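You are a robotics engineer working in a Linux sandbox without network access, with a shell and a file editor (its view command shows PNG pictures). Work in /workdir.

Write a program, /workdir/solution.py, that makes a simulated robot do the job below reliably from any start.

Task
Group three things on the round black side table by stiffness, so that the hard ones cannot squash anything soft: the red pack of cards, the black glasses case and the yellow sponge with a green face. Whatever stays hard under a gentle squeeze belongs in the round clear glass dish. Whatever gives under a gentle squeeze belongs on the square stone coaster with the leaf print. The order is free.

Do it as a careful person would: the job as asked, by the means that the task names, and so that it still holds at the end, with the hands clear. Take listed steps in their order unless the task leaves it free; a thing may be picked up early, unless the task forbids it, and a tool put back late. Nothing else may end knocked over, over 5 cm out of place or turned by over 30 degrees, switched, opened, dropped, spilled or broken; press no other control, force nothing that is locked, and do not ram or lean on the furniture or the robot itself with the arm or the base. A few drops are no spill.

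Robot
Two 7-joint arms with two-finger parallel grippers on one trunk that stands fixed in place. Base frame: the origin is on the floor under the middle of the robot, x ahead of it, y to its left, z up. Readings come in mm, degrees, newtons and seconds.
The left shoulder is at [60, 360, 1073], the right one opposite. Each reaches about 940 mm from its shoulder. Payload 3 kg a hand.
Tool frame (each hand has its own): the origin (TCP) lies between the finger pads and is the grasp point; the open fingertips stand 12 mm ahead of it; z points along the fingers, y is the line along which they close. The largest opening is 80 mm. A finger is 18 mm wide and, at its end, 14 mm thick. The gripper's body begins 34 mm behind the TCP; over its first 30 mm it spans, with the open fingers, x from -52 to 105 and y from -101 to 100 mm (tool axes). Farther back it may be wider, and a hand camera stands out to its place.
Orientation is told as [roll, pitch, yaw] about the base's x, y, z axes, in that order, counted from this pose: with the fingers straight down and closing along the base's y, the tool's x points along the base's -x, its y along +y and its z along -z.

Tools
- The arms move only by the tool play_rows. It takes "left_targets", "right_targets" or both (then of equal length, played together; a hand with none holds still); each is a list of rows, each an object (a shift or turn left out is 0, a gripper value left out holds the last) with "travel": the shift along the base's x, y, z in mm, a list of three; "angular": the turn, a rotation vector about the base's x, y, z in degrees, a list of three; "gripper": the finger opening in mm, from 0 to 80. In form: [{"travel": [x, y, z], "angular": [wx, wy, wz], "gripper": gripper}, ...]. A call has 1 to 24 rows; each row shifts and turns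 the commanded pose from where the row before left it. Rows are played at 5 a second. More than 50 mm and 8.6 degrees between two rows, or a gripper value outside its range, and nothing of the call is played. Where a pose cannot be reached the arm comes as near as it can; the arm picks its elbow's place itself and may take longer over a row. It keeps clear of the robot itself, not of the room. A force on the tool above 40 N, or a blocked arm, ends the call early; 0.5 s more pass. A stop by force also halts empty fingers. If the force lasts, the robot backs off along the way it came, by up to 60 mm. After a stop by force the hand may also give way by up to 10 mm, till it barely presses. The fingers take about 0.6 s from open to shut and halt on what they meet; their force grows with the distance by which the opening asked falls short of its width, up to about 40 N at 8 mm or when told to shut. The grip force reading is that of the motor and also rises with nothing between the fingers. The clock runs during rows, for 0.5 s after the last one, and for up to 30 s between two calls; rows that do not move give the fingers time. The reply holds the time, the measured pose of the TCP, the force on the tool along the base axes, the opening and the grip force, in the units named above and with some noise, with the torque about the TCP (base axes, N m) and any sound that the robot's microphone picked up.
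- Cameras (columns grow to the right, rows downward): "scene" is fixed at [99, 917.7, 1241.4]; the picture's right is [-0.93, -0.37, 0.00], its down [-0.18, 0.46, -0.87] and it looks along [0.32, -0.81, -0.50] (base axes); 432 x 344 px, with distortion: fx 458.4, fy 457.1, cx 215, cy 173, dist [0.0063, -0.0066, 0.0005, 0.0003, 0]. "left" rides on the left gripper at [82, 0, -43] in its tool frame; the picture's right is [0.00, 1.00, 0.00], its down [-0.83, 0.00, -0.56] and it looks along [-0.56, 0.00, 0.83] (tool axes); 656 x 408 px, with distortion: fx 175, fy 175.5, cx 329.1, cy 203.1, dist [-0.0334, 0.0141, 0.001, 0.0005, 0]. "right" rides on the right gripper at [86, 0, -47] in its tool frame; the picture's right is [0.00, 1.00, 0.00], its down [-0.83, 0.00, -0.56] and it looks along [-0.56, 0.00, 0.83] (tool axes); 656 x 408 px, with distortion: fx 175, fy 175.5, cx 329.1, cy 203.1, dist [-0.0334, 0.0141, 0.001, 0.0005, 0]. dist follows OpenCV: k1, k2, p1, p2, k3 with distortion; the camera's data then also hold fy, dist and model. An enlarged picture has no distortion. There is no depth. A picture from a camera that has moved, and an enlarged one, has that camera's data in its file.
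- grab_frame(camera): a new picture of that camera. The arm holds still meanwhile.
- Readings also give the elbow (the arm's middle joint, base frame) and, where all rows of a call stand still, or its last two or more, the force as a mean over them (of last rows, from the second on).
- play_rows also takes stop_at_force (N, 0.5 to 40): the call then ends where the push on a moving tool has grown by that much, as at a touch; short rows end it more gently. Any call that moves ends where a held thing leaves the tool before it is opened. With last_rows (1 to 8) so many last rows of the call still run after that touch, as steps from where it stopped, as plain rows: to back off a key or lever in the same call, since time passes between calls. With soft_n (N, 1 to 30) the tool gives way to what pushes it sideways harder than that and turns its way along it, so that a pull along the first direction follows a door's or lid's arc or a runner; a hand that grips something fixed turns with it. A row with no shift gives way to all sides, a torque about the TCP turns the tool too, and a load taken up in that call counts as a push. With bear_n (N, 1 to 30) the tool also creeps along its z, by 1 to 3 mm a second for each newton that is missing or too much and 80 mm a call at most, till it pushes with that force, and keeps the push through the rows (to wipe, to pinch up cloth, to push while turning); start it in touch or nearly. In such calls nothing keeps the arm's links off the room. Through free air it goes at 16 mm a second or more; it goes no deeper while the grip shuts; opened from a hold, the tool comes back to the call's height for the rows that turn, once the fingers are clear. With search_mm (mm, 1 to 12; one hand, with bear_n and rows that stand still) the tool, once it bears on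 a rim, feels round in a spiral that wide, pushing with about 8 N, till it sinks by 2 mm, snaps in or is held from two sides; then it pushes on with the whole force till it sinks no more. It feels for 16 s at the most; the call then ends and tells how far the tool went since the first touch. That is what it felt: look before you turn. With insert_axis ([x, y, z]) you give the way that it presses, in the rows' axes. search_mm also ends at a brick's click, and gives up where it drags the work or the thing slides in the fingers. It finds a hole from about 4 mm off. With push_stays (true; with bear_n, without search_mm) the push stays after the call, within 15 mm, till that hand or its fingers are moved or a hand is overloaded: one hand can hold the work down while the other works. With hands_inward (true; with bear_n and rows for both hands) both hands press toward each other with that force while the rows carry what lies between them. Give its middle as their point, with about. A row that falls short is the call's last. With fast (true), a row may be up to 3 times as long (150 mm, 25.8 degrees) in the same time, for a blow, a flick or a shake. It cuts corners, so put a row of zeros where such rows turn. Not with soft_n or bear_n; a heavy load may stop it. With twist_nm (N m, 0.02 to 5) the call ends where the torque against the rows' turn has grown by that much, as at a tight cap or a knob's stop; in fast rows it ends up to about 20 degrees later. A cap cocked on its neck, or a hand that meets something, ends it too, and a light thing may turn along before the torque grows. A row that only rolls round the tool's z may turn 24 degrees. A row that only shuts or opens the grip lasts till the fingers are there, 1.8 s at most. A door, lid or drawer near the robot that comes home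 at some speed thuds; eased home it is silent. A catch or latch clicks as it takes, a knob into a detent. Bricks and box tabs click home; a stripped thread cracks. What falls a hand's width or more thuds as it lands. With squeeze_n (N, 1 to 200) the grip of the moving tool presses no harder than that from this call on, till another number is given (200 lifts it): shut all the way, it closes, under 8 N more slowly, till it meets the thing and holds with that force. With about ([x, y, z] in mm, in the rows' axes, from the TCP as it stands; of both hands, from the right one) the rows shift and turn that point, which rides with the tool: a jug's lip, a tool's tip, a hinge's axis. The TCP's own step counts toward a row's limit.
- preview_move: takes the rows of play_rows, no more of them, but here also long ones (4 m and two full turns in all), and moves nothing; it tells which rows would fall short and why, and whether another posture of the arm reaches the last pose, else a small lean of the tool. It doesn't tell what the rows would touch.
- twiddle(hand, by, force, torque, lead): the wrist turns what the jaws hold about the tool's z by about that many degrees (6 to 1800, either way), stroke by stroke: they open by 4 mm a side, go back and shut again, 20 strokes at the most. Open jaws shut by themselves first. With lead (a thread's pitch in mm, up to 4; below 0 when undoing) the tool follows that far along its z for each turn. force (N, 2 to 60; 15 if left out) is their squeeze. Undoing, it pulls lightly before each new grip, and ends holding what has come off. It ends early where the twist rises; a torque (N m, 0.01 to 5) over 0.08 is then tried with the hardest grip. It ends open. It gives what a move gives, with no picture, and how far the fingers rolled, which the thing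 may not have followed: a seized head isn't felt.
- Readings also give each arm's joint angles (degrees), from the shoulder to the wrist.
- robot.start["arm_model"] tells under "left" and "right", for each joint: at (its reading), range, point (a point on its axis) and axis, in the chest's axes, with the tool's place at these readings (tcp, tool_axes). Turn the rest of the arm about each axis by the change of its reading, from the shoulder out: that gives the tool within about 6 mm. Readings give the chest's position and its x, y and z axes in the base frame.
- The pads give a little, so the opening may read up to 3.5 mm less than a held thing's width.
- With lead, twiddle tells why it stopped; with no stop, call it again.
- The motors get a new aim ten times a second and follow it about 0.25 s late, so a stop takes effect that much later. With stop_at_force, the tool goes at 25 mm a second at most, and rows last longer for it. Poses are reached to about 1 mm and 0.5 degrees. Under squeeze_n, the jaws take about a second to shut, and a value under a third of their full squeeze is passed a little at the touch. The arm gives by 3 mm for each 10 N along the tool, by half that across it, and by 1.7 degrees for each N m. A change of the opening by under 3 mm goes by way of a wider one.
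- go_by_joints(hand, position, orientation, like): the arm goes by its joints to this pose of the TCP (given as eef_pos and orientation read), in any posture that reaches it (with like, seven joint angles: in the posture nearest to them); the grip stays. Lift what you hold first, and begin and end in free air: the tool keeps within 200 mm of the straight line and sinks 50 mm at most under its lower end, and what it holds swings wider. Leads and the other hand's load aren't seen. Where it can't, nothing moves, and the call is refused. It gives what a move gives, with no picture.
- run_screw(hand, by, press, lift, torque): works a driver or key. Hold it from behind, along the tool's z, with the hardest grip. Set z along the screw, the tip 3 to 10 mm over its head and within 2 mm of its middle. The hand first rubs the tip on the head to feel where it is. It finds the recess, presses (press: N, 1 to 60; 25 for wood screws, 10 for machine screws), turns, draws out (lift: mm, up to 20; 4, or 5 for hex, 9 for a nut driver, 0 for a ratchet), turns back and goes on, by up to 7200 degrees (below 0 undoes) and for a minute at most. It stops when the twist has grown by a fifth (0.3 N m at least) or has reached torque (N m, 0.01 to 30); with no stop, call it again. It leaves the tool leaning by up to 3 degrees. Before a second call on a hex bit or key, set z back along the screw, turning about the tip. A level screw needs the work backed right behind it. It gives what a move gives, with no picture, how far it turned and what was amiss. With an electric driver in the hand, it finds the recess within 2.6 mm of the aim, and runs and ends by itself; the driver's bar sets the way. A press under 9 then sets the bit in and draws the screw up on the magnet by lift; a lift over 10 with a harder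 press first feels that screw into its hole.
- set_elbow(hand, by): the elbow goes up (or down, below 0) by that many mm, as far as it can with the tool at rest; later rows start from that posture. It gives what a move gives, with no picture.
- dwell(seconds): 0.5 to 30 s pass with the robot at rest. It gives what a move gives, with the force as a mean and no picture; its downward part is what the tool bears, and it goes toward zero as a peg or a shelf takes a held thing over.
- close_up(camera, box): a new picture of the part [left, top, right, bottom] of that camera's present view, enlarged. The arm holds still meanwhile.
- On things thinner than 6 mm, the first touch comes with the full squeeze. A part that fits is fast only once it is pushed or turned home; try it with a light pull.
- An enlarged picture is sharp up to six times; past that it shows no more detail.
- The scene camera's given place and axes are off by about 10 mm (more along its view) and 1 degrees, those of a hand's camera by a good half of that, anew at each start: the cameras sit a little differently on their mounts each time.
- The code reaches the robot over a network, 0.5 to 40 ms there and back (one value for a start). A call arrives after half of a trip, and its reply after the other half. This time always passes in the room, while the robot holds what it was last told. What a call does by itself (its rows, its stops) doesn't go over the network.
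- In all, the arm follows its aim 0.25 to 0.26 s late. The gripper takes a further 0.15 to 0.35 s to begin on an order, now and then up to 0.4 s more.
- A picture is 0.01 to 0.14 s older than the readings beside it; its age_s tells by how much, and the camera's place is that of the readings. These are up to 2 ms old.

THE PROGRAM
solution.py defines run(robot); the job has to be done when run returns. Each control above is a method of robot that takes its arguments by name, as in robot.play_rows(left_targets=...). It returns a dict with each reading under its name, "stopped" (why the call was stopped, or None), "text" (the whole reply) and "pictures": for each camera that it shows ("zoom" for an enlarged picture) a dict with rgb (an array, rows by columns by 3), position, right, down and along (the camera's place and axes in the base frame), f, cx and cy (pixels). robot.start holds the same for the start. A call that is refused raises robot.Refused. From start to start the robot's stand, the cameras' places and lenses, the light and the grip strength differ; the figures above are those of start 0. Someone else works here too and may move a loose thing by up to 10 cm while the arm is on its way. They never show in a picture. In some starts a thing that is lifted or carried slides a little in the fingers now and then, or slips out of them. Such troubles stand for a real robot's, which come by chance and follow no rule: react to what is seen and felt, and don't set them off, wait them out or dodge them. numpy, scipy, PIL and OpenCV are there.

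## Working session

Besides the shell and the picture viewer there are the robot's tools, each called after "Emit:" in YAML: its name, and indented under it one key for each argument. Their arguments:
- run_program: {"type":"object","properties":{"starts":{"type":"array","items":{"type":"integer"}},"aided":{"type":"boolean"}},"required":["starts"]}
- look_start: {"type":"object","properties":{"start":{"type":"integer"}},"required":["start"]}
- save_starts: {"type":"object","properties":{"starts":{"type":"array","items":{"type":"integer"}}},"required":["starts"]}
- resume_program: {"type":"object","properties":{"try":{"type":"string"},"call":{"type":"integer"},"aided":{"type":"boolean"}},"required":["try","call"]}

Start 0 reads:
t: 0.0
left_eef_pos: [520.6, 205.7, 870.2]
left_orientation: [0.0, 0.0, 0.0]
left_contact_force: [0.1, -0.1, -0.8]
left_torque: [0.0, 0.0, -0.03]
left_finger_gap: 80.2
left_grasp_force: 0.1
left_joint angles: [20.0, 10.0, -1.4, 140.3, 0.5, 29.7, 18.2]
left_elbow: [186.2, 317.3, 1369.0]
right_eef_pos: [535.9, -158.8, 888.4]
right_orientation: [0.0, 0.0, 0.0]
right_contact_force: [0.2, -0.3, -0.4]
right_torque: [0.02, 0.0, 0.0]
right_finger_gap: 80.0
right_grasp_force: 0.0
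right_joint angles: [19.2, 11.6, 3.7, 134.2, -1.3, 34.3, 23.8]
right_elbow: [193.4, -308.4, 1366.5]
chest position: [0.1, 0.1, 1073.0]
chest axes: [[1.0, 0.0002, 0.0], [-0.0002, 1.0, 0.0], [0.0, 0.0, 1.0]]
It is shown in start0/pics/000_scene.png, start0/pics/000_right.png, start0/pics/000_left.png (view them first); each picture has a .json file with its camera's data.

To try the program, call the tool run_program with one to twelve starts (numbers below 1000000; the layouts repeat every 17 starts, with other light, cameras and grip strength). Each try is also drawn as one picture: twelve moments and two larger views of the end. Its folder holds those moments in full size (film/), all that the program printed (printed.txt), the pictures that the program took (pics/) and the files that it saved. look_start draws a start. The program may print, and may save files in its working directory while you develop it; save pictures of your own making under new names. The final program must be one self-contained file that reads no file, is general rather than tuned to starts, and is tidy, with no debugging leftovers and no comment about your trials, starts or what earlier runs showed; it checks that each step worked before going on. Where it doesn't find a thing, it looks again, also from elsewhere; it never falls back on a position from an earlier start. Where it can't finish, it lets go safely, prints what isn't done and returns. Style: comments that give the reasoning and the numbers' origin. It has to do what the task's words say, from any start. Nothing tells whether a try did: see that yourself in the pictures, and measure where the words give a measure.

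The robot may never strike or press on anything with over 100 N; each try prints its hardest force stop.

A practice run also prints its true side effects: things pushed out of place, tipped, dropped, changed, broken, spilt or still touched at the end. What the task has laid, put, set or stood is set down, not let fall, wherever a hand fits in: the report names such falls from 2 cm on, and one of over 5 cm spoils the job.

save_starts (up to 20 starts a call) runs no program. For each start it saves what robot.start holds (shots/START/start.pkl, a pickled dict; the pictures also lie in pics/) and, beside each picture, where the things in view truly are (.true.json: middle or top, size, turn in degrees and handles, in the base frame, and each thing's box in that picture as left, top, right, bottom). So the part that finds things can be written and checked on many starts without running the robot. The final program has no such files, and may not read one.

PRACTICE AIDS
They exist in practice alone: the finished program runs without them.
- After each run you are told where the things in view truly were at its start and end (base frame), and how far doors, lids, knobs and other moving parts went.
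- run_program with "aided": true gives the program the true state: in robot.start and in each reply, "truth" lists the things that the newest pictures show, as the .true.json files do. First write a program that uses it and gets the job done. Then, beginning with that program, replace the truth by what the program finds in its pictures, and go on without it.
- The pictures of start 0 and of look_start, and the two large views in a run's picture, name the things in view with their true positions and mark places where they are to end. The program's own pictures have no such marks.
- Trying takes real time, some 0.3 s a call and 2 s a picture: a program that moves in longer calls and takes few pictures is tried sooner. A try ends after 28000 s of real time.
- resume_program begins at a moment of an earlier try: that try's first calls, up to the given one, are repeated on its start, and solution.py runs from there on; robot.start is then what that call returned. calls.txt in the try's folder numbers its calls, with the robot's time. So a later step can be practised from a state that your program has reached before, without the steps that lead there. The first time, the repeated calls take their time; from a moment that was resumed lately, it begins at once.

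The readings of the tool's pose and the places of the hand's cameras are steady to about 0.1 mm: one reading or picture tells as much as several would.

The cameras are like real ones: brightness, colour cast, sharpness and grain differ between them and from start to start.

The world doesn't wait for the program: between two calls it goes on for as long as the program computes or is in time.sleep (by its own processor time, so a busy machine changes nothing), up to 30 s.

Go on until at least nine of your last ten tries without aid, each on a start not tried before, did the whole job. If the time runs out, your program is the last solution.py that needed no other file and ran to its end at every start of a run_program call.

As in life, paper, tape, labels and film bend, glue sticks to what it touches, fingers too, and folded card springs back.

```bash
cd /workdir; ls -laR . | head -50; cat start0/pics/*.json; nproc; python3 -V; pip list 2>/dev/null | head -60
```

```text
.:
total 16
drwxr-xr-x  4 agent agent 4096 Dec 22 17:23 .
drwxr-xr-x 22 root  root  4096 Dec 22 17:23 ..
drwxr-xr-x  2 agent agent 4096 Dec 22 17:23 pics
drwxr-xr-x  3 agent agent 4096 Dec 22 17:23 start0

./pics:
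total 8
drwxr-xr-x 2 agent agent 4096 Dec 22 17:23 .
drwxr-xr-x 4 agent agent 4096 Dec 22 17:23 ..

./start0:
total 12
drwxr-xr-x 3 agent agent 4096 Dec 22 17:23 .
drwxr-xr-x 4 agent agent 4096 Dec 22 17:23 ..
drwxr-xr-x 2 agent agent 4096 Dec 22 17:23 pics

./start0/pics:
total 808
drwxr-xr-x 2 agent agent   4096 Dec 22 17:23 .
drwxr-xr-x 3 agent agent   4096 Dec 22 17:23 ..
-rw-r--r-- 1 agent agent    269 Jan  1  1970 000_left.json
-rw-r--r-- 1 agent agent 299352 Jan  1  1970 000_left.png
-rw-r--r-- 1 agent agent    268 Jan  1  1970 000_right.json
-rw-r--r-- 1 agent agent 313036 Jan  1  1970 000_right.png
-rw-r--r-- 1 agent agent    274 Jan  1  1970 000_scene.json
-rw-r--r-- 1 agent agent 187807 Jan  1  1970 000_scene.png
{"position": [436.8, 205.8, 913.1], "right": [-0.0001, 1.0, -0.0001], "down": [0.8263, 0.0001, 0.5633], "along": [0.5633, -0.0001, -0.8263], "f": 175.0, "cx": 329.1, "cy": 203.1, "fy": 175.5, "dist": [-0.0334, 0.0141, 0.001, 0.0005, 0], "model": "radial", "age_s": 0.1}{"position": [450.2, -158.2, 936.0], "right": [-0.0, 1.0, 0.0002], "down": [0.8261, -0.0001, 0.5636], "along": [0.5636, 0.0002, -0.8261], "f": 175.0, "cx": 329.1, "cy": 203.1, "fy": 175.5, "dist": [-0.0334, 0.0141, 0.001, 0.0005, 0], "model": "radial", "age_s": 0.095}{"position": [99.0, 917.7, 1241.4], "right": [-0.9307, -0.3658, 0.0], "down": [-0.1813, 0.4613, -0.8685], "along": [0.3177, -0.8083, -0.4957], "f": 458.4, "cx": 215.0, "cy": 173.0, "fy": 457.1, "dist": [0.0063, -0.0066, 0.0005, 0.0003, 0], "model": "radial", "age_s": 0.094}2
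Python 3.13.15
```

View /workdir/start0/pics/000_scene.png

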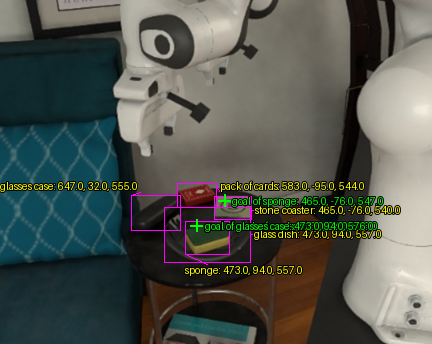

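View /workdir/start0/pics/000_right.png

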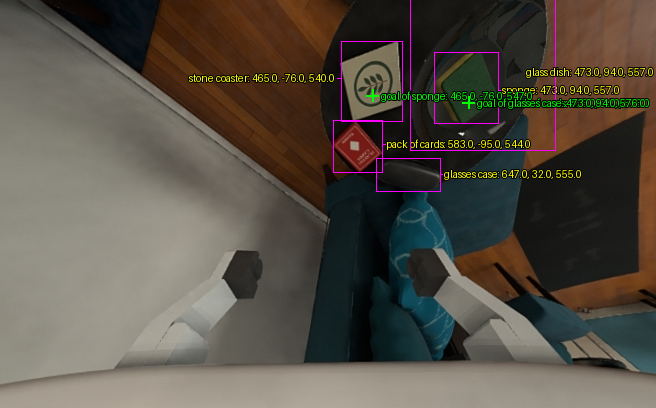

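View /workdir/start0/pics/000_left.png

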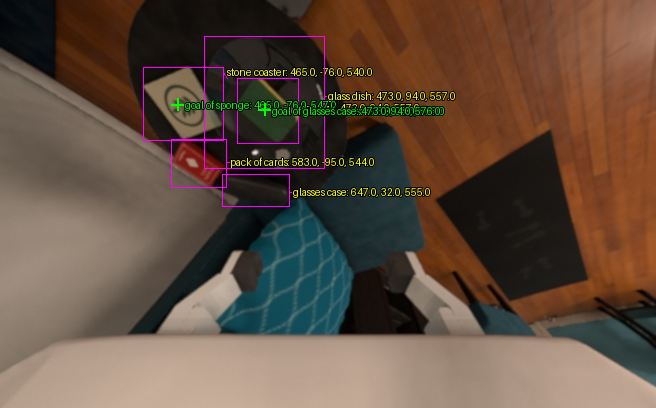

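Emit:
save_starts:
  starts: [0,1,2,3,4,5,6,7,8,9,10,11,12,13,14,15,16]

```text
shots/0: start.pkl, pics/000_scene.true.json, pics/000_right.true.json, pics/000_left.true.json
shots/1: start.pkl, pics/000_scene.true.json, pics/000_right.true.json, pics/000_left.true.json
shots/2: start.pkl, pics/000_scene.true.json, pics/000_right.true.json, pics/000_left.true.json
shots/3: start.pkl, pics/000_scene.true.json, pics/000_right.true.json, pics/000_left.true.json
shots/4: start.pkl, pics/000_scene.true.json, pics/000_right.true.json, pics/000_left.true.json
shots/5: start.pkl, pics/000_scene.true.json, pics/000_right.true.json, pics/000_left.true.json
shots/6: start.pkl, pics/000_scene.true.json, pics/000_right.true.json, pics/000_left.true.json
shots/7: start.pkl, pics/000_scene.true.json, pics/000_right.true.json, pics/000_left.true.json
shots/8: start.pkl, pics/000_scene.true.json, pics/000_right.true.json, pics/000_left.true.json
shots/9: start.pkl, pics/000_scene.true.json, pics/000_right.true.json, pics/000_left.true.json
shots/10: start.pkl, pics/000_scene.true.json, pics/000_right.true.json, pics/000_left.true.json
shots/11: start.pkl, pics/000_scene.true.json, pics/000_right.true.json, pics/000_left.true.json
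shots/12: start.pkl, pics/000_scene.true.json, pics/000_right.true.json, pics/000_left.true.json
shots/13: start.pkl, pics/000_scene.true.json, pics/000_right.true.json, pics/000_left.true.json
shots/14: start.pkl, pics/000_scene.true.json, pics/000_right.true.json, pics/000_left.true.json
shots/15: start.pkl, pics/000_scene.true.json, pics/000_right.true.json, pics/000_left.true.json
shots/16: start.pkl, pics/000_scene.true.json, pics/000_right.true.json, pics/000_left.true.json
```

```bash
cd /workdir; ls shots/0 shots/0/pics; cat shots/0/pics/000_right.true.json; echo; python3 -c "
import pickle,numpy as np
d=pickle.load(open('shots/0/start.pkl','rb'))
for k,v in d.items():
    if k=='pictures':
        for c,p in v.items(): print(c,{a:(b if a!='rgb' else b.shape) for a,b in p.items()})
    else: print(k,':',v)
import cv2,scipy; print(cv2.__version__,scipy.__version__,np.__version__)
"; free -g
```

```text
shots/0:
pics
start.pkl

shots/0/pics:
000_left.json
000_left.png
000_left.true.json
000_right.json
000_right.png
000_right.true.json
000_scene.json
000_scene.png
000_scene.true.json
{"time_s": 0.0, "things": [{"name": "sponge", "centre": [473.0, 94.0, 557.0], "corners": [[462.0, 41.0, 544.0], [526.0, 104.0, 544.0], [483.0, 147.0, 544.0], [420.0, 83.0, 570.0]], "top_z": 573.0, "box": [434, 52, 498, 123]}, {"name": "stone coaster", "centre": [465.0, -76.0, 540.0], "size": [100.0, 100.0, 10.0], "yaw": -163.0, "tilt": 0, "foot_top_z": [535.0, 544.0], "box": [341, 41, 402, 121]}, {"name": "pack of cards", "centre": [583.0, -95.0, 544.0], "size": [66.0, 92.0, 19.0], "yaw": -45.0, "tilt": 0, "foot_top_z": [535.0, 554.0], "box": [333, 120, 382, 172]}, {"name": "glass dish", "centre": [473.0, 94.0, 557.0], "size": [212.0, 207.0, 44.0], "yaw": -160.0, "tilt": 0, "foot_top_z":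 [535.0, 579.0], "box": [410, -6, 555, 150]}, {"name": "glasses case", "centre": [647.0, 32.0, 555.0], "size": [159.0, 64.0, 40.0], "yaw": -105.0, "tilt": 1, "foot_top_z": [534.0, 576.0], "box": [376, 158, 440, 191]}]}
stopped : None
text : t: 0.0
left_eef_pos: [520.6, 205.7, 870.2]
left_orientation: [0.0, 0.0, 0.0]
left_contact_force: [0.1, -0.1, -0.8]
left_torque: [0.0, 0.0, -0.03]
left_finger_gap: 80.2
left_grasp_force: 0.1
left_joint angles: [20.0, 10.0, -1.4, 140.3, 0.5, 29.7, 18.2]
left_elbow: [186.2, 317.3, 1369.0]
right_eef_pos: [535.9, -158.8, 888.4]
right_orientation: [0.0, 0.0, 0.0]
right_contact_force: [0.2, -0.3, -0.4]
right_torque: [0.02, 0.0, 0.0]
right_finger_gap: 80.0
right_grasp_force: 0.0
right_joint angles: [19.2, 11.6, 3.7, 134.2, -1.3, 34.3, 23.8]
right_elbow: [193.4, -308.4, 1366.5]
chest position: [0.1, 0.1, 1073.0]
chest axes: [[1.0, 0.0002, 0.0], [-0.0002, 1.0, 0.0], [0.0, 0.0, 1.0]]
t : 0.0
left_eef_pos : [520.6, 205.7, 870.2]
left_orientation : [0.0, 0.0, 0.0]
left_contact_force : [0.1, -0.1, -0.8]
left_torque : [0.0, 0.0, -0.03]
left_finger_gap : 80.2
left_grasp_force : 0.1
left_joint angles : [20.0, 10.0, -1.4, 140.3, 0.5, 29.7, 18.2]
left_elbow : [186.2, 317.3, 1369.0]
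right_eef_pos : [535.9, -158.8, 888.4]
right_orientation : [0.0, 0.0, 0.0]
right_contact_force : [0.2, -0.3, -0.4]
right_torque : [0.02, 0.0, 0.0]
right_finger_gap : 80.0
right_grasp_force : 0.0
right_joint angles : [19.2, 11.6, 3.7, 134.2, -1.3, 34.3, 23.8]
right_elbow : [193.4, -308.4, 1366.5]
chest position : [0.1, 0.1, 1073.0]
chest axes : [[1.0, 0.0002, 0.0], [-0.0002, 1.0, 0.0], [0.0, 0.0, 1.0]]
scene {'position': array([  99. ,  917.7, 1241.4]), 'right': array([-0.9307, -0.3658,  0.    ]), 'down': array([-0.1813,  0.4613, -0.8685]), 'along': array([ 0.3177, -0.8083, -0.4957]), 'f': 458.4, 'cx': 215.0, 'cy': 173.0, 'fy': 457.1, 'dist': array([ 0.0063, -0.0066,  0.0005,  0.0003,  0.    ]), 'model': 'radial', 'age_s': 0.094, 'rgb': (344, 432, 3)}
right {'position': array([ 450.2, -158.2,  936. ]), 'right': array([-0.e+00,  1.e+00,  2.e-04]), 'down': array([ 8.261e-01, -1.000e-04,  5.636e-01]), 'along': array([ 5.636e-01,  2.000e-04, -8.261e-01]), 'f': 175.0, 'cx': 329.1, 'cy': 203.1, 'fy': 175.5, 'dist': array([-0.0334,  0.0141,  0.001 ,  0.0005,  0.    ]), 'model': 'radial', 'age_s': 0.095, 'rgb': (408, 656, 3)}
left {'position': array([436.8, 205.8, 913.1]), 'right': array([-1.e-04,  1.e+00, -1.e-04]), 'down': array([8.263e-01, 1.000e-04, 5.633e-01]), 'along': array([ 5.633e-01, -1.000e-04, -8.263e-01]), 'f': 175.0, 'cx': 329.1, 'cy': 203.1, 'fy': 175.5, 'dist': array([-0.0334,  0.0141,  0.001 ,  0.0005,  0.    ]), 'model': 'radial', 'age_s': 0.1, 'rgb': (408, 656, 3)}
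arm_model : {'left': {'at': [19.96, 9.98, -1.38, 140.34, 0.48, 29.69, 18.19], 'range': [[-164.0, 164.0], [-99.0, 99.0], [-164.0, 164.0], [6.0, 174.0], [-164.0, 164.0], [-33.0, 179.0], [-209.0, 119.0]], 'point': [[60.0, 360.0, 0.0], [60.0, 360.0, 0.0], [111.5, 341.3, 311.2], [188.5, 315.5, 296.9], [437.1, 233.1, 4.2], [437.1, 233.1, 4.2], [520.7, 205.6, -102.8]], 'axis': [[0.0, 0.0, -1.0], [0.3414, 0.9399, 0.0], [-0.1628, 0.0591, -0.9849], [0.3189, 0.9478, 0.0042], [-0.4706, 0.1545, 0.8687], [0.3121, 0.9501, 0.0], [0.0, 0.0, 1.0]], 'slides': [False, False, False, False, False, False, False], 'tcp': [520.7, 205.6, -202.8], 'tool_axes': [[-1.0, -0.0002, 0.0], [-0.0002, 1.0, 0.0], [0.0, 0.0, -1.0]]}, 'right': {'at': [19.15, 11.57, 3.69, 134.16, -1.31, 34.29, 23.84], 'range': [[-164.0, 164.0], [-99.0, 99.0], [-164.0, 164.0], [6.0, 174.0], [-164.0, 164.0], [-33.0, 179.0], [-209.0, 119.0]], 'point': [[60.0, -360.0, 0.0], [60.0, -360.0, 0.0], [119.9, -339.2, 309.6], [194.3, -307.7, 293.1], [455.3, -194.4, 22.3], [455.3, -194.4, 22.3], [535.8, -158.9, -84.7]], 'axis': [[0.0, 0.0, 1.0], [-0.3281, 0.9447, 0.0], [0.1895, 0.0658, 0.9797], [-0.3869, 0.922, 0.0129], [0.5154, 0.2278, -0.8261], [-0.4043, 0.9146, 0.0], [0.0001, 0.0, -1.0]], 'slides': [False, False, False, False, False, False, False], 'tcp': [535.8, -158.9, -184.7], 'tool_axes': [[-1.0, -0.0001, -0.0001], [-0.0001, 1.0, 0.0], [0.0001, 0.0, -1.0]]}}
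4.12.0 1.16.1 2.3.5
               total        used        free      shared  buff/cache   available
Mem:               3           0           3           0           0           3
Swap:              0           0           0
```

```bash
cd /workdir; cat > lst.py <<'E'
import json,pickle,sys,numpy as np
for s in map(int,sys.argv[1:]):
    d=pickle.load(open(f'shots/{s}/start.pkl','rb'))
    print('==',s,d['left_eef_pos'],d['left_orientation'],d['right_eef_pos'],d['right_orientation'],d['chest position'], d['pictures']['scene']['position'], d['pictures']['right']['f'])
    seen={}
    for c in ['scene','left','right']:
        for t in json.load(open(f'shots/{s}/pics/000_{c}.true.json'))['things']:
            seen.setdefault(t['name'],[t,[]])[1].append(c[0])
    for n in sorted(seen):
        t,c=seen[n]
        print('  ',''.join(c),{k:v for k,v in t.items() if k!='box'})
E
python3 lst.py $(seq 0 16) | tr -d "'" | sed 's/\.0//g'
```

```text
== 0 [520.6, 205.7, 870.2] [0, 0, 0] [535.9, -158.8, 888.4] [0, 0, 0] [0.1, 0.1, 1073] [  99.   917.7 1241.4] 175
   slr {name: glass dish, centre: [473, 94, 557], size: [212, 207, 44], yaw: -160, tilt: 0, foot_top_z: [535, 579]}
   slr {name: glasses case, centre: [647, 32, 555], size: [159, 64, 40], yaw: -105, tilt: 1, foot_top_z: [534, 576]}
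   slr {name: pack of cards, centre: [583, -95, 544], size: [66, 92, 19], yaw: -45, tilt: 0, foot_top_z: [535, 554]}
   slr {name: sponge, centre: [473, 94, 557], corners: [[462, 41, 544], [526, 104, 544], [483, 147, 544], [420, 83, 570]], top_z: 573}
   slr {name: stone coaster, centre: [465, -76, 540], size: [100, 100, 10], yaw: -163, tilt: 0, foot_top_z: [535, 544]}
== 1 [479.5, 288.6, 881.9] [0, 0, 0] [592, -173.5, 861.3] [0, 0, 0] [-0.1, 0.1, 1073.1] [ 991.2 -142.8 1269.5] 175
   slr {name: glass dish, centre: [508, 129, 557], size: [212, 207, 44], yaw: -160, tilt: 0, foot_top_z: [535, 579]}
   slr {name: glasses case, centre: [682, 67, 555], size: [159, 64, 40], yaw: -105, tilt: 1, foot_top_z: [534, 576]}
   slr {name: pack of cards, centre: [619, -60, 544], size: [66, 92, 19], yaw: -45, tilt: 0, foot_top_z: [535, 554]}
   slr {name: sponge, centre: [508, 129, 557], corners: [[498, 76, 544], [561, 140, 544], [519, 182, 544], [455, 118, 570]], top_z: 573}
   slr {name: stone coaster, centre: [500, -40, 540], size: [100, 100, 10], yaw: -163, tilt: 0, foot_top_z: [535, 544]}
== 2 [513.8, 276.3, 837.7] [0, 0, 0] [603.9, -196.8, 830.1] [0, 0, 0] [0.2, -0.1, 1073] [1098.   149.7 1175.4] 175
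   slr {name: glass dish, centre: [544, 94, 557], size: [212, 207, 44], yaw: -160, tilt: 0, foot_top_z: [535, 579]}
   slr {name: glasses case, centre: [718, 32, 555], size: [159, 64, 40], yaw: -105, tilt: 1, foot_top_z: [534, 576]}
   slr {name: pack of cards, centre: [654, -95, 544], size: [66, 92, 19], yaw: -45, tilt: 0, foot_top_z: [535, 554]}
   slr {name: sponge, centre: [544, 94, 557], corners: [[533, 41, 544], [596, 104, 544], [554, 147, 544], [491, 83, 570]], top_z: 573}
   slr {name: stone coaster, centre: [535, -76, 540], size: [100, 100, 10], yaw: -163, tilt: 0, foot_top_z: [535, 544]}
== 3 [523.9, 197.2, 860.3] [0, 0, 0] [596, -266.2, 793.5] [0, 0, 0] [-0, -0, 1073] [ 158.8  569.3 1114.6] 175
   slr {name: glass dish, centre: [473, 94, 557], size: [212, 207, 44], yaw: -160, tilt: 0, foot_top_z: [535, 579]}
   slr {name: glasses case, centre: [647, 32, 555], size: [159, 64, 40], yaw: -105, tilt: 1, foot_top_z: [534, 576]}
   slr {name: pack of cards, centre: [583, -95, 544], size: [66, 92, 19], yaw: -45, tilt: 0, foot_top_z: [535, 554]}
   slr {name: sponge, centre: [473, 94, 557], corners: [[462, 41, 544], [526, 104, 544], [483, 147, 544], [420, 83, 570]], top_z: 573}
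   slr {name: stone coaster, centre: [465, -76, 540], size: [100, 100, 10], yaw: -163, tilt: 0, foot_top_z: [535, 544]}
== 4 [568.7, 255.9, 882] [0, 0, 0] [597.4, -144.5, 810.3] [0, 0, 0] [0.1, -0, 1073] [ 952.8  363.4 1224.2] 175
   slr {name: glass dish, centre: [508, 129, 557], size: [212, 207, 44], yaw: -160, tilt: 0, foot_top_z: [535, 579]}
   slr {name: glasses case, centre: [682, 67, 555], size: [159, 64, 40], yaw: -105, tilt: 1, foot_top_z: [534, 576]}
   slr {name: pack of cards, centre: [619, -60, 544], size: [66, 92, 19], yaw: -45, tilt: 0, foot_top_z: [535, 554]}
   slr {name: sponge, centre: [508, 129, 557], corners: [[498, 76, 544], [561, 140, 544], [519, 182, 544], [455, 118, 570]], top_z: 573}
   slr {name: stone coaster, centre: [500, -40, 540], size: [100, 100, 10], yaw: -163, tilt: 0, foot_top_z: [535, 544]}
== 5 [624.2, 275, 848.5] [0, 0, 0] [503, -248.1, 797.3] [0, 0, 0] [0.1, -0, 1072.8] [ 988.4  260.6 1248.5] 175
   slr {name: glass dish, centre: [544, 94, 557], size: [212, 207, 44], yaw: -160, tilt: 0, foot_top_z: [535, 579]}
   slr {name: glasses case, centre: [718, 32, 555], size: [159, 64, 40], yaw: -105, tilt: 1, foot_top_z: [534, 576]}
   slr {name: pack of cards, centre: [654, -95, 544], size: [66, 92, 19], yaw: -45, tilt: 0, foot_top_z: [535, 554]}
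   slr {name: sponge, centre: [544, 94, 557], corners: [[533, 41, 544], [596, 104, 544], [554, 147, 544], [491, 83, 570]], top_z: 573}
   slr {name: stone coaster, centre: [535, -76, 540], size: [100, 100, 10], yaw: -163, tilt: 0, foot_top_z: [535, 544]}
== 6 [542, 196.2, 853.4] [0, 0, 0] [512.4, -236.4, 879.4] [0, -0.1, 0] [0, -0.1, 1073.1] [1002.9  216.2 1191.8] 175
   slr {name: glass dish, centre: [473, 94, 557], size: [212, 207, 44], yaw: -160, tilt: 0, foot_top_z: [535, 579]}
   slr {name: glasses case, centre: [647, 32, 555], size: [159, 64, 40], yaw: -105, tilt: 1, foot_top_z: [534, 576]}
   slr {name: pack of cards, centre: [583, -95, 544], size: [66, 92, 19], yaw: -45, tilt: 0, foot_top_z: [535, 554]}
   slr {name: sponge, centre: [473, 94, 557], corners: [[462, 41, 544], [526, 104, 544], [483, 147, 544], [420, 83, 570]], top_z: 573}
   slr {name: stone coaster, centre: [465, -76, 540], size: [100, 100, 10], yaw: -163, tilt: 0, foot_top_z: [535, 544]}
== 7 [541.4, 330.2, 843.1] [0, 0, 0] [637.5, -177.7, 825.1] [0, 0, 0] [0, 0.3, 1073] [ 871.3  359.6 1313.6] 175
   slr {name: glass dish, centre: [508, 129, 557], size: [212, 207, 44], yaw: -160, tilt: 0, foot_top_z: [535, 579]}
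   slr {name: glasses case, centre: [682, 67, 555], size: [159, 64, 40], yaw: -105, tilt: 1, foot_top_z: [534, 576]}
   slr {name: pack of cards, centre: [619, -60, 544], size: [66, 92, 19], yaw: -45, tilt: 0, foot_top_z: [535, 554]}
   slr {name: sponge, centre: [508, 129, 557], corners: [[498, 76, 544], [561, 140, 544], [519, 182, 544], [455, 118, 570]], top_z: 573}
   slr {name: stone coaster, centre: [500, -40, 540], size: [100, 100, 10], yaw: -163, tilt: 0, foot_top_z: [535, 544]}
== 8 [512.8, 224.5, 882.3] [0, 0, 0] [506.2, -259, 835.8] [0, 0, 0] [-0.3, 0, 1073] [1164.3  648.2 1344.3] 175
   slr {name: glass dish, centre: [544, 94, 557], size: [212, 207, 44], yaw: -160, tilt: 0, foot_top_z: [535, 579]}
   slr {name: glasses case, centre: [718, 32, 555], size: [159, 64, 40], yaw: -105, tilt: 1, foot_top_z: [534, 576]}
   slr {name: pack of cards, centre: [654, -95, 544], size: [66, 92, 19], yaw: -45, tilt: 0, foot_top_z: [535, 554]}
   slr {name: sponge, centre: [544, 94, 557], corners: [[533, 41, 544], [596, 104, 544], [554, 147, 544], [491, 83, 570]], top_z: 573}
   slr {name: stone coaster, centre: [535, -76, 540], size: [100, 100, 10], yaw: -163, tilt: 0, foot_top_z: [535, 544]}
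== 9 [587, 245, 789.8] [0, 0, 0] [598.5, -211.4, 806.8] [0, 0, 0] [0, 0.1, 1073.1] [1065.6  -15.2 1249. ] 175
   slr {name: glass dish, centre: [508, 129, 557], size: [212, 207, 44], yaw: -160, tilt: 0, foot_top_z: [535, 579]}
   slr {name: glasses case, centre: [682, 67, 555], size: [159, 64, 40], yaw: -105, tilt: 1, foot_top_z: [534, 576]}
   slr {name: lattice cushion, centre: [994, 175, 617], corners: [[1237, 211, 778], [1171, 344, 459], [756, 145, 452], [816, 6, 776]], top_z: 783}
   slr {name: pack of cards, centre: [619, -60, 544], size: [66, 92, 19], yaw: -45, tilt: 0, foot_top_z: [535, 554]}
   slr {name: sponge, centre: [508, 129, 557], corners: [[498, 76, 544], [561, 140, 544], [519, 182, 544], [455, 118, 570]], top_z: 573}
   slr {name: stone coaster, centre: [500, -40, 540], size: [100, 100, 10], yaw: -163, tilt: 0, foot_top_z: [535, 544]}
== 10 [526.7, 271.8, 831.4] [0, 0, 0] [547.7, -245.5, 845.5] [0, 0, 0] [0, -0.2, 1073.1] [ 923.5  354.9 1250.6] 175
   slr {name: glass dish, centre: [544, 94, 557], size: [212, 207, 44], yaw: -160, tilt: 0, foot_top_z: [535, 579]}
   slr {name: glasses case, centre: [718, 32, 555], size: [159, 64, 40], yaw: -105, tilt: 1, foot_top_z: [534, 576]}
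   slr {name: pack of cards, centre: [654, -95, 544], size: [66, 92, 19], yaw: -45, tilt: 0, foot_top_z: [535, 554]}
   slr {name: sponge, centre: [544, 94, 557], corners: [[533, 41, 544], [596, 104, 544], [554, 147, 544], [491, 83, 570]], top_z: 573}
   slr {name: stone coaster, centre: [535, -76, 540], size: [100, 100, 10], yaw: -163, tilt: 0, foot_top_z: [535, 544]}
== 11 [594, 323.8, 792.2] [0, 0, 0] [515.8, -151.7, 892.6] [0, 0, 0] [-0, 0, 1073] [1184.3  400.4 1496.7] 175
   slr {name: glass dish, centre: [508, 129, 557], size: [212, 207, 44], yaw: -160, tilt: 0, foot_top_z: [535, 579]}
   slr {name: glasses case, centre: [682, 67, 555], size: [159, 64, 40], yaw: -105, tilt: 1, foot_top_z: [534, 576]}
   slr {name: pack of cards, centre: [619, -60, 544], size: [66, 92, 19], yaw: -45, tilt: 0, foot_top_z: [535, 554]}
   slr {name: sponge, centre: [508, 129, 557], corners: [[498, 76, 544], [561, 140, 544], [519, 182, 544], [455, 119, 570]], top_z: 573}
   slr {name: stone coaster, centre: [500, -40, 540], size: [100, 100, 10], yaw: -163, tilt: 0, foot_top_z: [535, 544]}
== 12 [557.6, 304.3, 864.3] [0, 0, 0] [609.3, -249.1, 872.6] [0, 0, 0] [-0.1, 0, 1073.1] [1005.3  -10.6 1330.9] 175
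   slr {name: glass dish, centre: [544, 94, 557], size: [212, 207, 44], yaw: -160, tilt: 0, foot_top_z: [535, 579]}
   slr {name: glasses case, centre: [718, 32, 555], size: [159, 64, 40], yaw: -105, tilt: 1, foot_top_z: [534, 576]}
   slr {name: pack of cards, centre: [654, -95, 544], size: [66, 92, 19], yaw: -45, tilt: 0, foot_top_z: [535, 554]}
   slr {name: sponge, centre: [544, 94, 557], corners: [[533, 41, 544], [596, 104, 544], [554, 147, 544], [491, 83, 570]], top_z: 573}
   slr {name: stone coaster, centre: [535, -76, 540], size: [100, 100, 10], yaw: -163, tilt: 0, foot_top_z: [535, 544]}
== 13 [605.7, 290.3, 820.5] [0, 0, 0] [521.5, -218.8, 897.8] [0, 0, 0] [-0, -0.1, 1072.9] [ 972.9  170.  1296.2] 175
   slr {name: glass dish, centre: [508, 129, 557], size: [212, 207, 44], yaw: -160, tilt: 0, foot_top_z: [535, 579]}
   slr {name: glasses case, centre: [682, 67, 555], size: [159, 64, 40], yaw: -105, tilt: 1, foot_top_z: [534, 576]}
   slr {name: pack of cards, centre: [619, -60, 544], size: [66, 92, 19], yaw: -45, tilt: 0, foot_top_z: [535, 554]}
   slr {name: sponge, centre: [508, 129, 557], corners: [[498, 76, 544], [561, 140, 544], [519, 182, 544], [455, 119, 570]], top_z: 573}
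   slr {name: stone coaster, centre: [500, -40, 540], size: [100, 100, 10], yaw: -163, tilt: 0, foot_top_z: [535, 544]}
== 14 [577.8, 238.2, 858.3] [0, 0, 0] [539.4, -222.6, 874.9] [0, 0, 0] [-0, -0, 1073.3] [ 877.3 -358.5 1256.3] 175
   slr {name: glass dish, centre: [544, 94, 557], size: [212, 207, 44], yaw: -160, tilt: 0, foot_top_z: [535, 579]}
   slr {name: glasses case, centre: [718, 32, 555], size: [159, 64, 40], yaw: -105, tilt: 1, foot_top_z: [534, 576]}
   slr {name: pack of cards, centre: [654, -95, 544], size: [66, 92, 19], yaw: -45, tilt: 0, foot_top_z: [535, 554]}
   slr {name: sponge, centre: [544, 94, 557], corners: [[533, 41, 544], [596, 104, 544], [554, 147, 544], [491, 83, 570]], top_z: 573}
   slr {name: stone coaster, centre: [535, -76, 540], size: [100, 100, 10], yaw: -163, tilt: 0, foot_top_z: [535, 544]}
== 15 [530, 180.6, 801.6] [0, 0, 0] [624.4, -275.8, 868.7] [0, 0, 0] [0.1, 0, 1072.9] [1244.4  255.7 1553.4] 175
   slr {name: glass dish, centre: [544, 94, 557], size: [212, 207, 44], yaw: -160, tilt: 0, foot_top_z: [535, 579]}
   slr {name: glasses case, centre: [718, 32, 555], size: [159, 64, 40], yaw: -105, tilt: 1, foot_top_z: [534, 576]}
   slr {name: pack of cards, centre: [654, -95, 544], size: [66, 92, 19], yaw: -45, tilt: 0, foot_top_z: [535, 554]}
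   slr {name: sponge, centre: [544, 94, 557], corners: [[533, 41, 544], [596, 104, 544], [554, 147, 544], [491, 83, 570]], top_z: 573}
   slr {name: stone coaster, centre: [535, -76, 540], size: [100, 100, 10], yaw: -163, tilt: 0, foot_top_z: [535, 544]}
== 16 [547.8, 295.1, 874] [0, 0, 0] [563.1, -210.7, 860.9] [0, 0, 0] [0, 0.1, 1073.2] [1252.2  425.1 1437.2] 175
   slr {name: glass dish, centre: [544, 94, 557], size: [212, 207, 44], yaw: -160, tilt: 0, foot_top_z: [535, 579]}
   slr {name: glasses case, centre: [718, 32, 555], size: [159, 64, 40], yaw: -105, tilt: 1, foot_top_z: [534, 576]}
   slr {name: pack of cards, centre: [654, -95, 544], size: [66, 92, 19], yaw: -45, tilt: 0, foot_top_z: [535, 554]}
   slr {name: sponge, centre: [544, 94, 557], corners: [[533, 41, 544], [596, 104, 544], [554, 147, 544], [491, 83, 570]], top_z: 573}
   slr {name: stone coaster, centre: [535, -76, 540], size: [100, 100, 10], yaw: -163, tilt: 0, foot_top_z: [535, 544]}
```

```bash
cd /workdir; mkdir -p v; python3 -c "
import pickle,numpy as np,cv2
from PIL import Image
for k in range(3):
  rows=[]
  for s in range(6*k,min(17,6*k+6)):
    d=pickle.load(open(f'shots/{s}/start.pkl','rb'))
    ims=[cv2.resize(d['pictures'][c]['rgb'],(int(d['pictures'][c]['rgb'].shape[1]*330/d['pictures'][c]['rgb'].shape[0]),330)) for c in ['scene','left','right']]
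    r=np.hstack(ims).copy(); cv2.putText(r,str(s),(5,25),0,1,(255,255,0),2); rows.append(r)
  w=max(r.shape[1] for r in rows)
  Image.fromarray(np.vstack([np.pad(r,((0,0),(0,w-r.shape[1]),(0,0))) for r in rows])).save(f'v/all{k}.png')
"
```

```text
(no output)
```

View /workdir/v/all0.png

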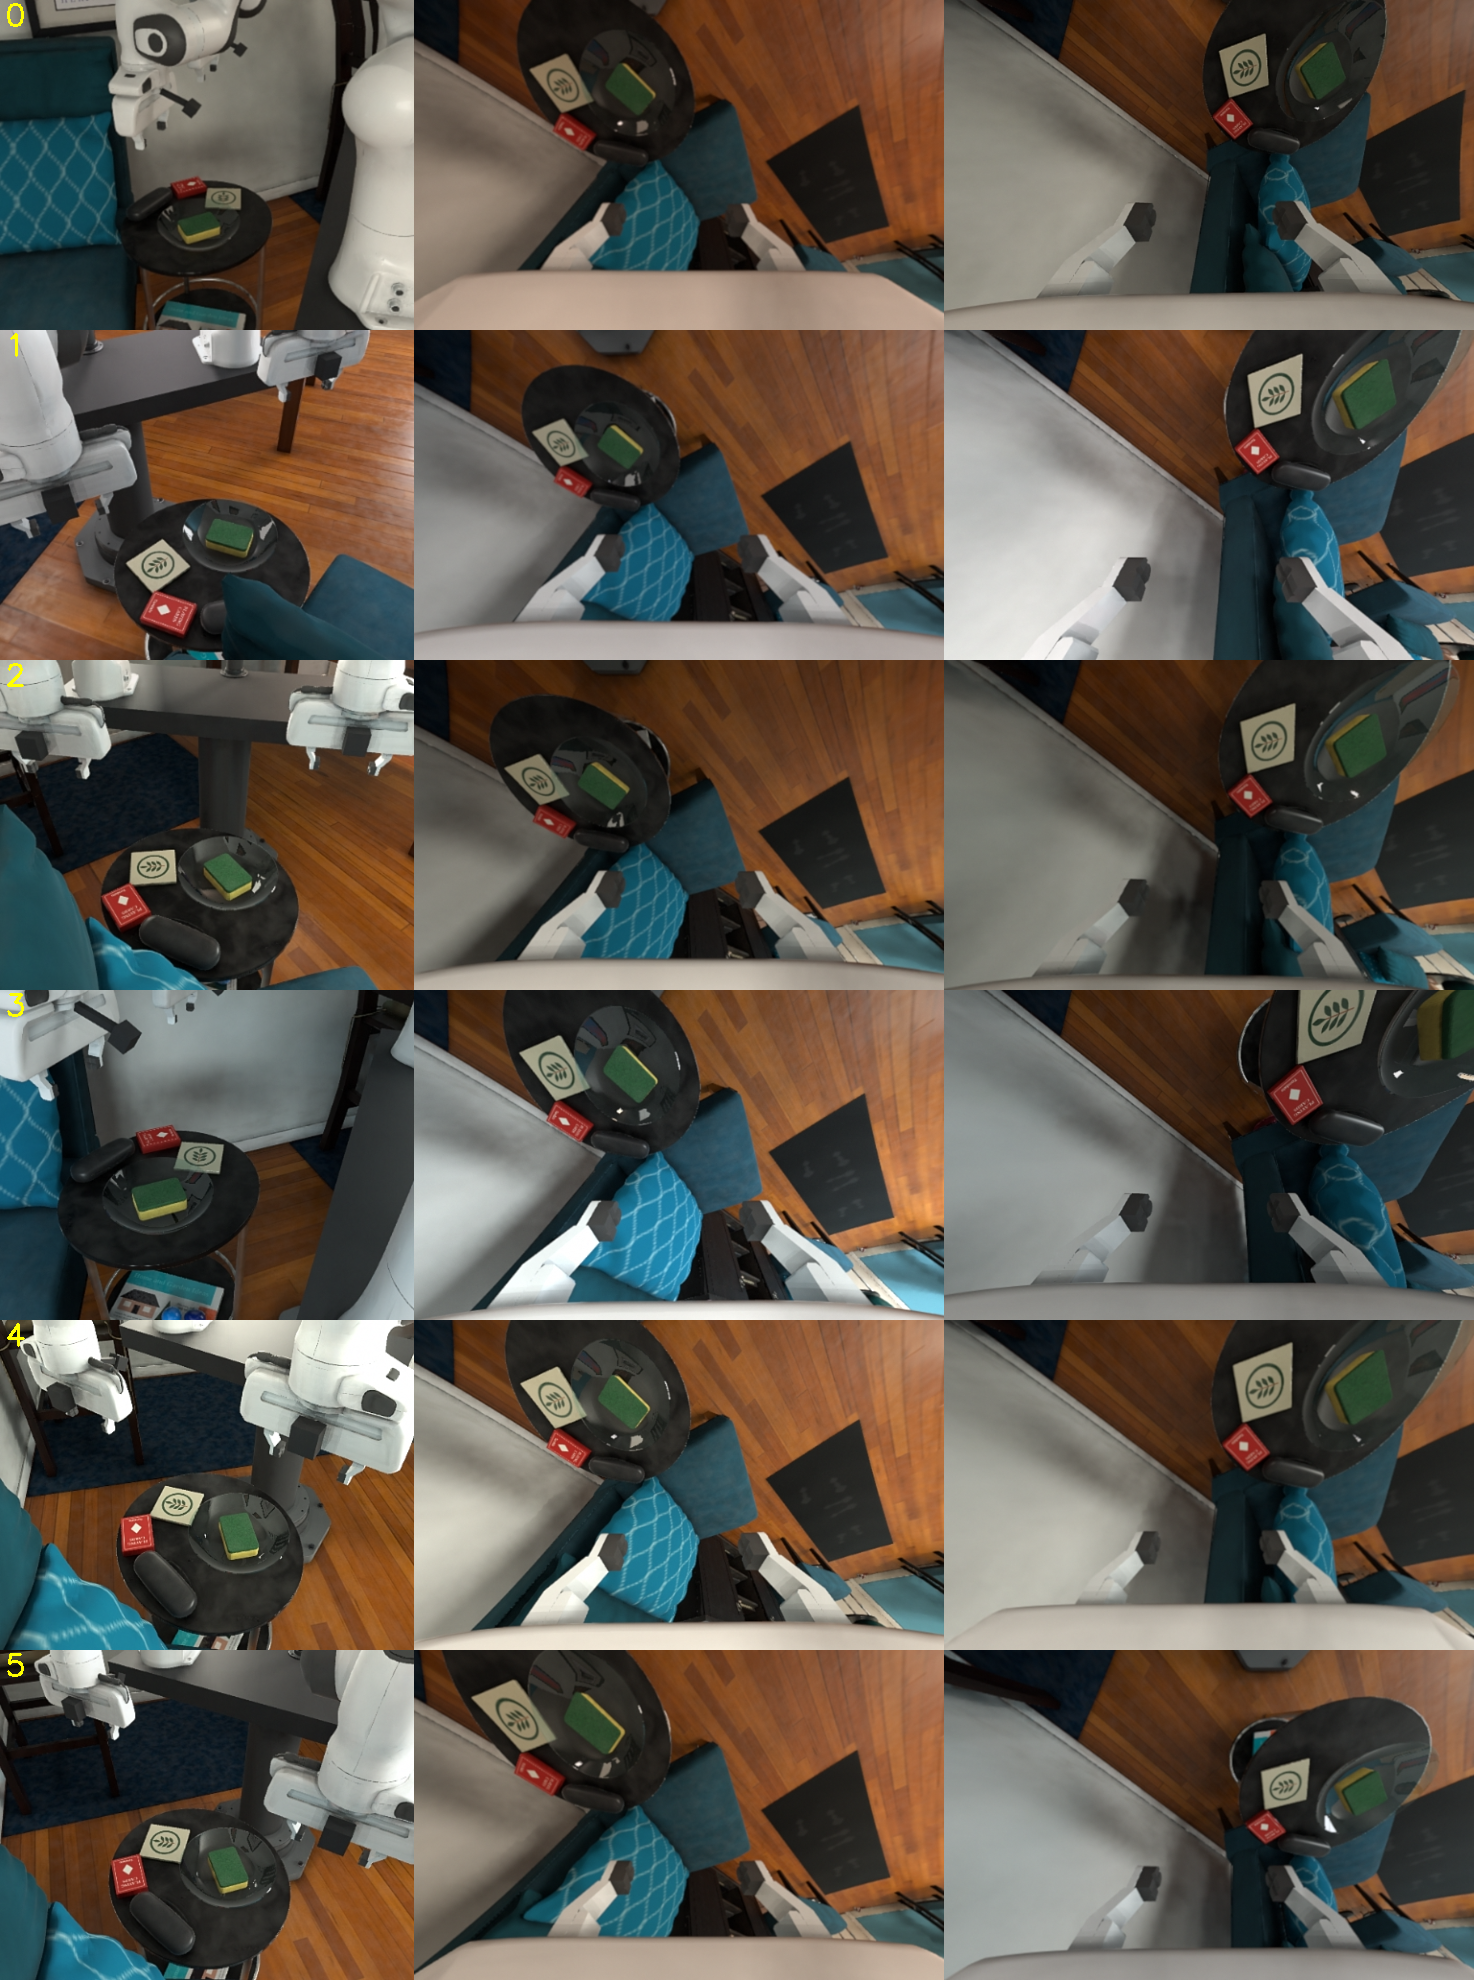

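Emit:
look_start:
  start: 4

```text
t: 0.0
left_eef_pos: [568.7, 255.9, 882.0]
left_orientation: [0.0, 0.0, 0.0]
left_contact_force: [-0.4, 0.6, 0.1]
left_torque: [0.0, -0.03, -0.02]
left_finger_gap: 79.8
left_grasp_force: 0.0
left_joint angles: [8.2, 12.8, 3.3, 133.6, -1.4, 33.7, 12.5]
left_elbow: [207.2, 332.7, 1359.7]
right_eef_pos: [597.4, -144.5, 810.3]
right_orientation: [0.0, 0.0, 0.0]
right_contact_force: [0.7, 0.4, -0.2]
right_torque: [0.03, -0.01, 0.0]
right_finger_gap: 80.1
right_grasp_force: 0.1
right_joint angles: [17.2, 29.5, 4.4, 120.5, -4.3, 30.2, 24.8]
right_elbow: [274.7, -287.5, 1308.2]
chest position: [0.1, -0.0, 1073.0]
chest axes: [[1.0, 0.0, 0.0], [0.0, 1.0, 0.0], [0.0, 0.0, 1.0]]
pictures: runs/002_start4/pics/000_scene.png, runs/002_start4/pics/000_right.png, runs/002_start4/pics/000_left.png
```

```bash
cd /workdir; python3 -c "
import pickle,numpy as np
from scipy.spatial.transform import Rotation as R
R0=np.diag([-1,1,-1.])
for s in range(17):
    d=pickle.load(open(f'shots/{s}/start.pkl','rb'))
    for h in ['left','right']:
        p=d['pictures'][h]
        print(s,h,np.round(R0@(p['position']-np.array(d[h+'_eef_pos'])),1),np.round(R0@p['along'],3),np.round(R0@p['right'],3),p['f'],p['cx'],p['cy'],p['rgb'].shape,np.round(p['dist'],3), d[h+'_finger_gap'])
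"
```

```text
0 left [ 83.8   0.1 -42.9] [-0.563 -0.     0.826] [0. 1. 0.] 175.0 329.1 203.1 (408, 656, 3) [-0.033  0.014  0.001  0.     0.   ] 80.2
0 right [ 85.7   0.6 -47.6] [-0.564  0.     0.826] [ 0.  1. -0.] 175.0 329.1 203.1 (408, 656, 3) [-0.033  0.014  0.001  0.     0.   ] 80.0
1 left [ 84.9   0.9 -47.1] [-0.561 -0.     0.828] [-0.001  1.    -0.   ] 175.0 329.1 203.1 (408, 656, 3) [-0.033  0.014  0.001  0.     0.   ] 79.9
1 right [ 85.7  -0.9 -47.9] [-0.562  0.     0.828] [-0.  1. -0.] 175.0 329.1 203.1 (408, 656, 3) [-0.033  0.014  0.001  0.     0.   ] 79.9
2 left [ 86.6   0.5 -47.5] [-0.562  0.     0.827] [ 0.  1. -0.] 175.0 329.1 203.1 (408, 656, 3) [-0.033  0.014  0.001  0.     0.   ] 79.8
2 right [ 85.4   0.1 -48. ] [-0.562  0.     0.827] [-0.  1. -0.] 175.0 329.1 203.1 (408, 656, 3) [-0.033  0.014  0.001  0.     0.   ] 80.1
3 left [ 85.3   0.7 -47.3] [-0.562 -0.001  0.827] [-0.002  1.    -0.   ] 175.0 329.1 203.1 (408, 656, 3) [-0.033  0.014  0.001  0.     0.   ] 80.0
3 right [ 86.   -0.7 -47.9] [-0.562 -0.     0.827] [-0.002  1.    -0.001] 175.0 329.1 203.1 (408, 656, 3) [-0.033  0.014  0.001  0.     0.   ] 80.2
4 left [ 85.3  -0.7 -47.5] [-0.562  0.     0.827] [ 0.  1. -0.] 175.0 329.1 203.1 (408, 656, 3) [-0.033  0.014  0.001  0.     0.   ] 79.8
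4 right [ 86.4   0.2 -48. ] [-0.562  0.     0.827] [ 0.  1. -0.] 175.0 329.1 203.1 (408, 656, 3) [-0.033  0.014  0.001  0.     0.   ] 80.1
5 left [ 86.4  -1.2 -47.5] [-0.562  0.001  0.827] [ 0.001  1.    -0.001] 175.0 329.1 203.1 (408, 656, 3) [-0.033  0.014  0.001  0.     0.   ] 79.7
5 right [ 85.9   0.6 -48.2] [-0.562  0.001  0.827] [ 0.  1. -0.] 175.0 329.1 203.1 (408, 656, 3) [-0.033  0.014  0.001  0.     0.   ] 79.8
6 left [ 85.6   0.8 -47.2] [-0.561  0.     0.828] [ 0.  1. -0.] 175.0 329.1 203.1 (408, 656, 3) [-0.033  0.014  0.001  0.     0.   ] 79.9
6 right [ 85.4  -0.7 -47.7] [-0.562  0.     0.827] [-0.  1. -0.] 175.0 329.1 203.1 (408, 656, 3) [-0.033  0.014  0.001  0.     0.   ] 79.9
7 left [ 86.7  -0.7 -47.5] [-0.562  0.     0.828] [-0.  1. -0.] 175.0 329.1 203.1 (408, 656, 3) [-0.033  0.014  0.001  0.     0.   ] 80.0
7 right [ 85.5   1.  -48.4] [-0.561  0.     0.828] [-0.     1.    -0.001] 175.0 329.1 203.1 (408, 656, 3) [-0.033  0.014  0.001  0.     0.   ] 80.2
8 left [ 86.2   1.4 -47.5] [-0.563 -0.001  0.826] [0.    1.    0.002] 175.0 329.1 203.1 (408, 656, 3) [-0.033  0.014  0.001  0.     0.   ] 79.9
8 right [ 84.8  -0.4 -48.1] [-0.563 -0.001  0.826] [0.    1.    0.001] 175.0 329.1 203.1 (408, 656, 3) [-0.033  0.014  0.001  0.     0.   ] 80.1
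9 left [ 84.7  -0.1 -47.6] [-0.563  0.001  0.826] [-0.     1.    -0.001] 175.0 329.1 203.1 (408, 656, 3) [-0.033  0.014  0.001  0.     0.   ] 79.7
9 right [ 86.4  -0.4 -47.9] [-0.563  0.001  0.826] [-0.     1.    -0.002] 175.0 329.1 203.1 (408, 656, 3) [-0.033  0.014  0.001  0.     0.   ] 79.9
10 left [ 86.3  -1.2 -47.3] [-0.563 -0.     0.826] [-0.  1.  0.] 175.0 329.1 203.1 (408, 656, 3) [-0.033  0.014  0.001  0.     0.   ] 80.0
10 right [ 85.8   0.9 -48.1] [-0.563 -0.     0.826] [-0.  1.  0.] 175.0 329.1 203.1 (408, 656, 3) [-0.033  0.014  0.001  0.     0.   ] 79.8
11 left [ 86.4   0.1 -47.3] [-0.562 -0.001  0.827] [0.001 1.    0.002] 175.0 329.1 203.1 (408, 656, 3) [-0.033  0.014  0.001  0.     0.   ] 80.1
11 right [ 84.9   0.2 -47.9] [-0.563 -0.001  0.827] [0.001 1.    0.002] 175.0 329.1 203.1 (408, 656, 3) [-0.033  0.014  0.001  0.     0.   ] 79.7
12 left [ 85.2   0.9 -47.5] [-0.563 -0.002  0.826] [-0.001  1.     0.001] 175.0 329.1 203.1 (408, 656, 3) [-0.033  0.014  0.001  0.     0.   ] 80.3
12 right [ 85.6  -0.9 -48. ] [-0.563 -0.002  0.826] [-0.001  1.     0.001] 175.0 329.1 203.1 (408, 656, 3) [-0.033  0.014  0.001  0.     0.   ] 80.1
13 left [ 84.5   0.5 -47.2] [-0.563 -0.001  0.827] [-0.     1.     0.001] 175.0 329.1 203.1 (408, 656, 3) [-0.033  0.014  0.001  0.     0.   ] 79.9
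13 right [ 86.2  -0.8 -48.4] [-0.562 -0.001  0.827] [-0.     1.     0.001] 175.0 329.1 203.1 (408, 656, 3) [-0.033  0.014  0.001  0.     0.   ] 79.9
14 left [ 86.3   0.8 -47.3] [-0.563  0.002  0.826] [ 0.002  1.    -0.001] 175.0 329.1 203.1 (408, 656, 3) [-0.033  0.014  0.001  0.     0.   ] 80.2
14 right [ 85.8  -0.4 -47.7] [-0.563  0.002  0.827] [ 0.002  1.    -0.001] 175.0 329.1 203.1 (408, 656, 3) [-0.033  0.014  0.001  0.     0.   ] 79.8
15 left [ 85.8   1.2 -47.2] [-0.563  0.     0.827] [0. 1. 0.] 175.0 329.1 203.1 (408, 656, 3) [-0.033  0.014  0.001  0.     0.   ] 80.1
15 right [ 85.2  -0.5 -48. ] [-0.563  0.     0.827] [ 0.  1. -0.] 175.0 329.1 203.1 (408, 656, 3) [-0.033  0.014  0.001  0.     0.   ] 80.0
16 left [ 84.8   0.2 -47.5] [-0.563 -0.     0.826] [-0.  1.  0.] 175.0 329.1 203.1 (408, 656, 3) [-0.033  0.014  0.001  0.     0.   ] 79.9
16 right [ 86.   -0.7 -47.7] [-0.563 -0.001  0.826] [-0.001  1.     0.001] 175.0 329.1 203.1 (408, 656, 3) [-0.033  0.014  0.001  0.     0.   ] 80.3
```

View /workdir/runs/002_start4/pics/000_scene.png

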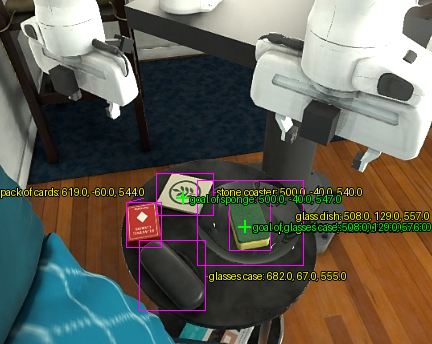

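```bash
cd /workdir; cat > xlib.py <<'E'
import numpy as np, pickle, time
from scipy.spatial.transform import Rotation as Rot
R0=np.diag([-1.,1,-1])
def ori(yaw,pitch=0,roll=0):
    # yaw about base z; pitch about the tool's closing line
    return Rot.from_euler('z',yaw,degrees=True).as_matrix()@Rot.from_euler('yx',[pitch,roll],degrees=True).as_matrix()@R0
class X:
    def __init__(s,robot):
        s.r=robot; s.last=robot.start; s.log=[]; s.truth=robot.start.get('truth')
    def pose(s,h):
        return np.array(s.last[h+'_eef_pos']), Rot.from_euler('xyz',s.last[h+'_orientation'],degrees=True).as_matrix()@R0
    def call(s,name,tag='',**k):
        o=getattr(s.r,name)(**k)
        s.log.append((name,tag,k,o))
        if 'left_eef_pos' in o: s.last=o
        return o
    def go(s,h,p=None,R=None,step=40,grip=None,**k):
        p0,Rc=s.pose(h)
        p=p0 if p is None else np.array(p,float); R=Rc if R is None else R
        w=Rot.from_matrix(R@Rc.T).as_rotvec(degrees=True)
        n=int(max(1,np.ceil(np.linalg.norm(p-p0)/step),np.ceil(np.linalg.norm(w)/8)))
        row={'travel':((p-p0)/n).tolist(),'angular':(w/n).tolist()}
        if grip is not None: row['gripper']=grip
        while n>0:
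            o=s.call('play_rows',**{h+'_targets':[row]*min(n,24)},**k); n-=24
            if o['stopped']: break
        print('go',h,np.round(p,1),'->',o[h+'_eef_pos'],o[h+'_orientation'],o['stopped'],'F',o[h+'_contact_force'],'t',o['t'],list(o.get('pictures',{})))
        return o
    def save(s,n='log.pkl'):
        pickle.dump((s.r.start,s.log),open(n,'wb'))
E
cat xlib.py > solution.py; cat >> solution.py <<'E'
def run(robot):
    x=X(robot)
    T={t['name']:t for t in robot.start['truth']}
    print([m for m in dir(robot) if not m.startswith('_')])
    d=np.array(T['glass dish']['centre']); c=d+[40,-50,0]
    x.go('right',[450,-330,900])
    for i,(yaw,pit,off) in enumerate([(0,20,[40,0,250]),(60,20,[20,40,250]),(-60,20,[20,-40,250]),(0,0,[-30,0,200])]):
        o=x.go('left',c+off,ori(yaw,pit))
        if i==0: print(o['text'])
        o=x.call('grab_frame',camera='left')
        if i==0: print(o['text'], o.keys())
        o=x.call('close_up',camera='left',box=[180,20,480,280])
        print(o['text'][-300:],{k:(v if k!='rgb' else v.shape) for k,v in o['pictures']['zoom'].items()})
    o=x.call('close_up',camera='left',box=[180,200,480,340])
    print({k:(v if k!='rgb' else v.shape) for k,v in o['pictures']['zoom'].items()})
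    o=x.call('close_up',camera='scene',box=[100,140,330,340])
    o=x.call('preview_move',left_targets=[{'travel':[300,0,-200]}])
    print(o)
    x.save()
E
```

```text
(no output)
```

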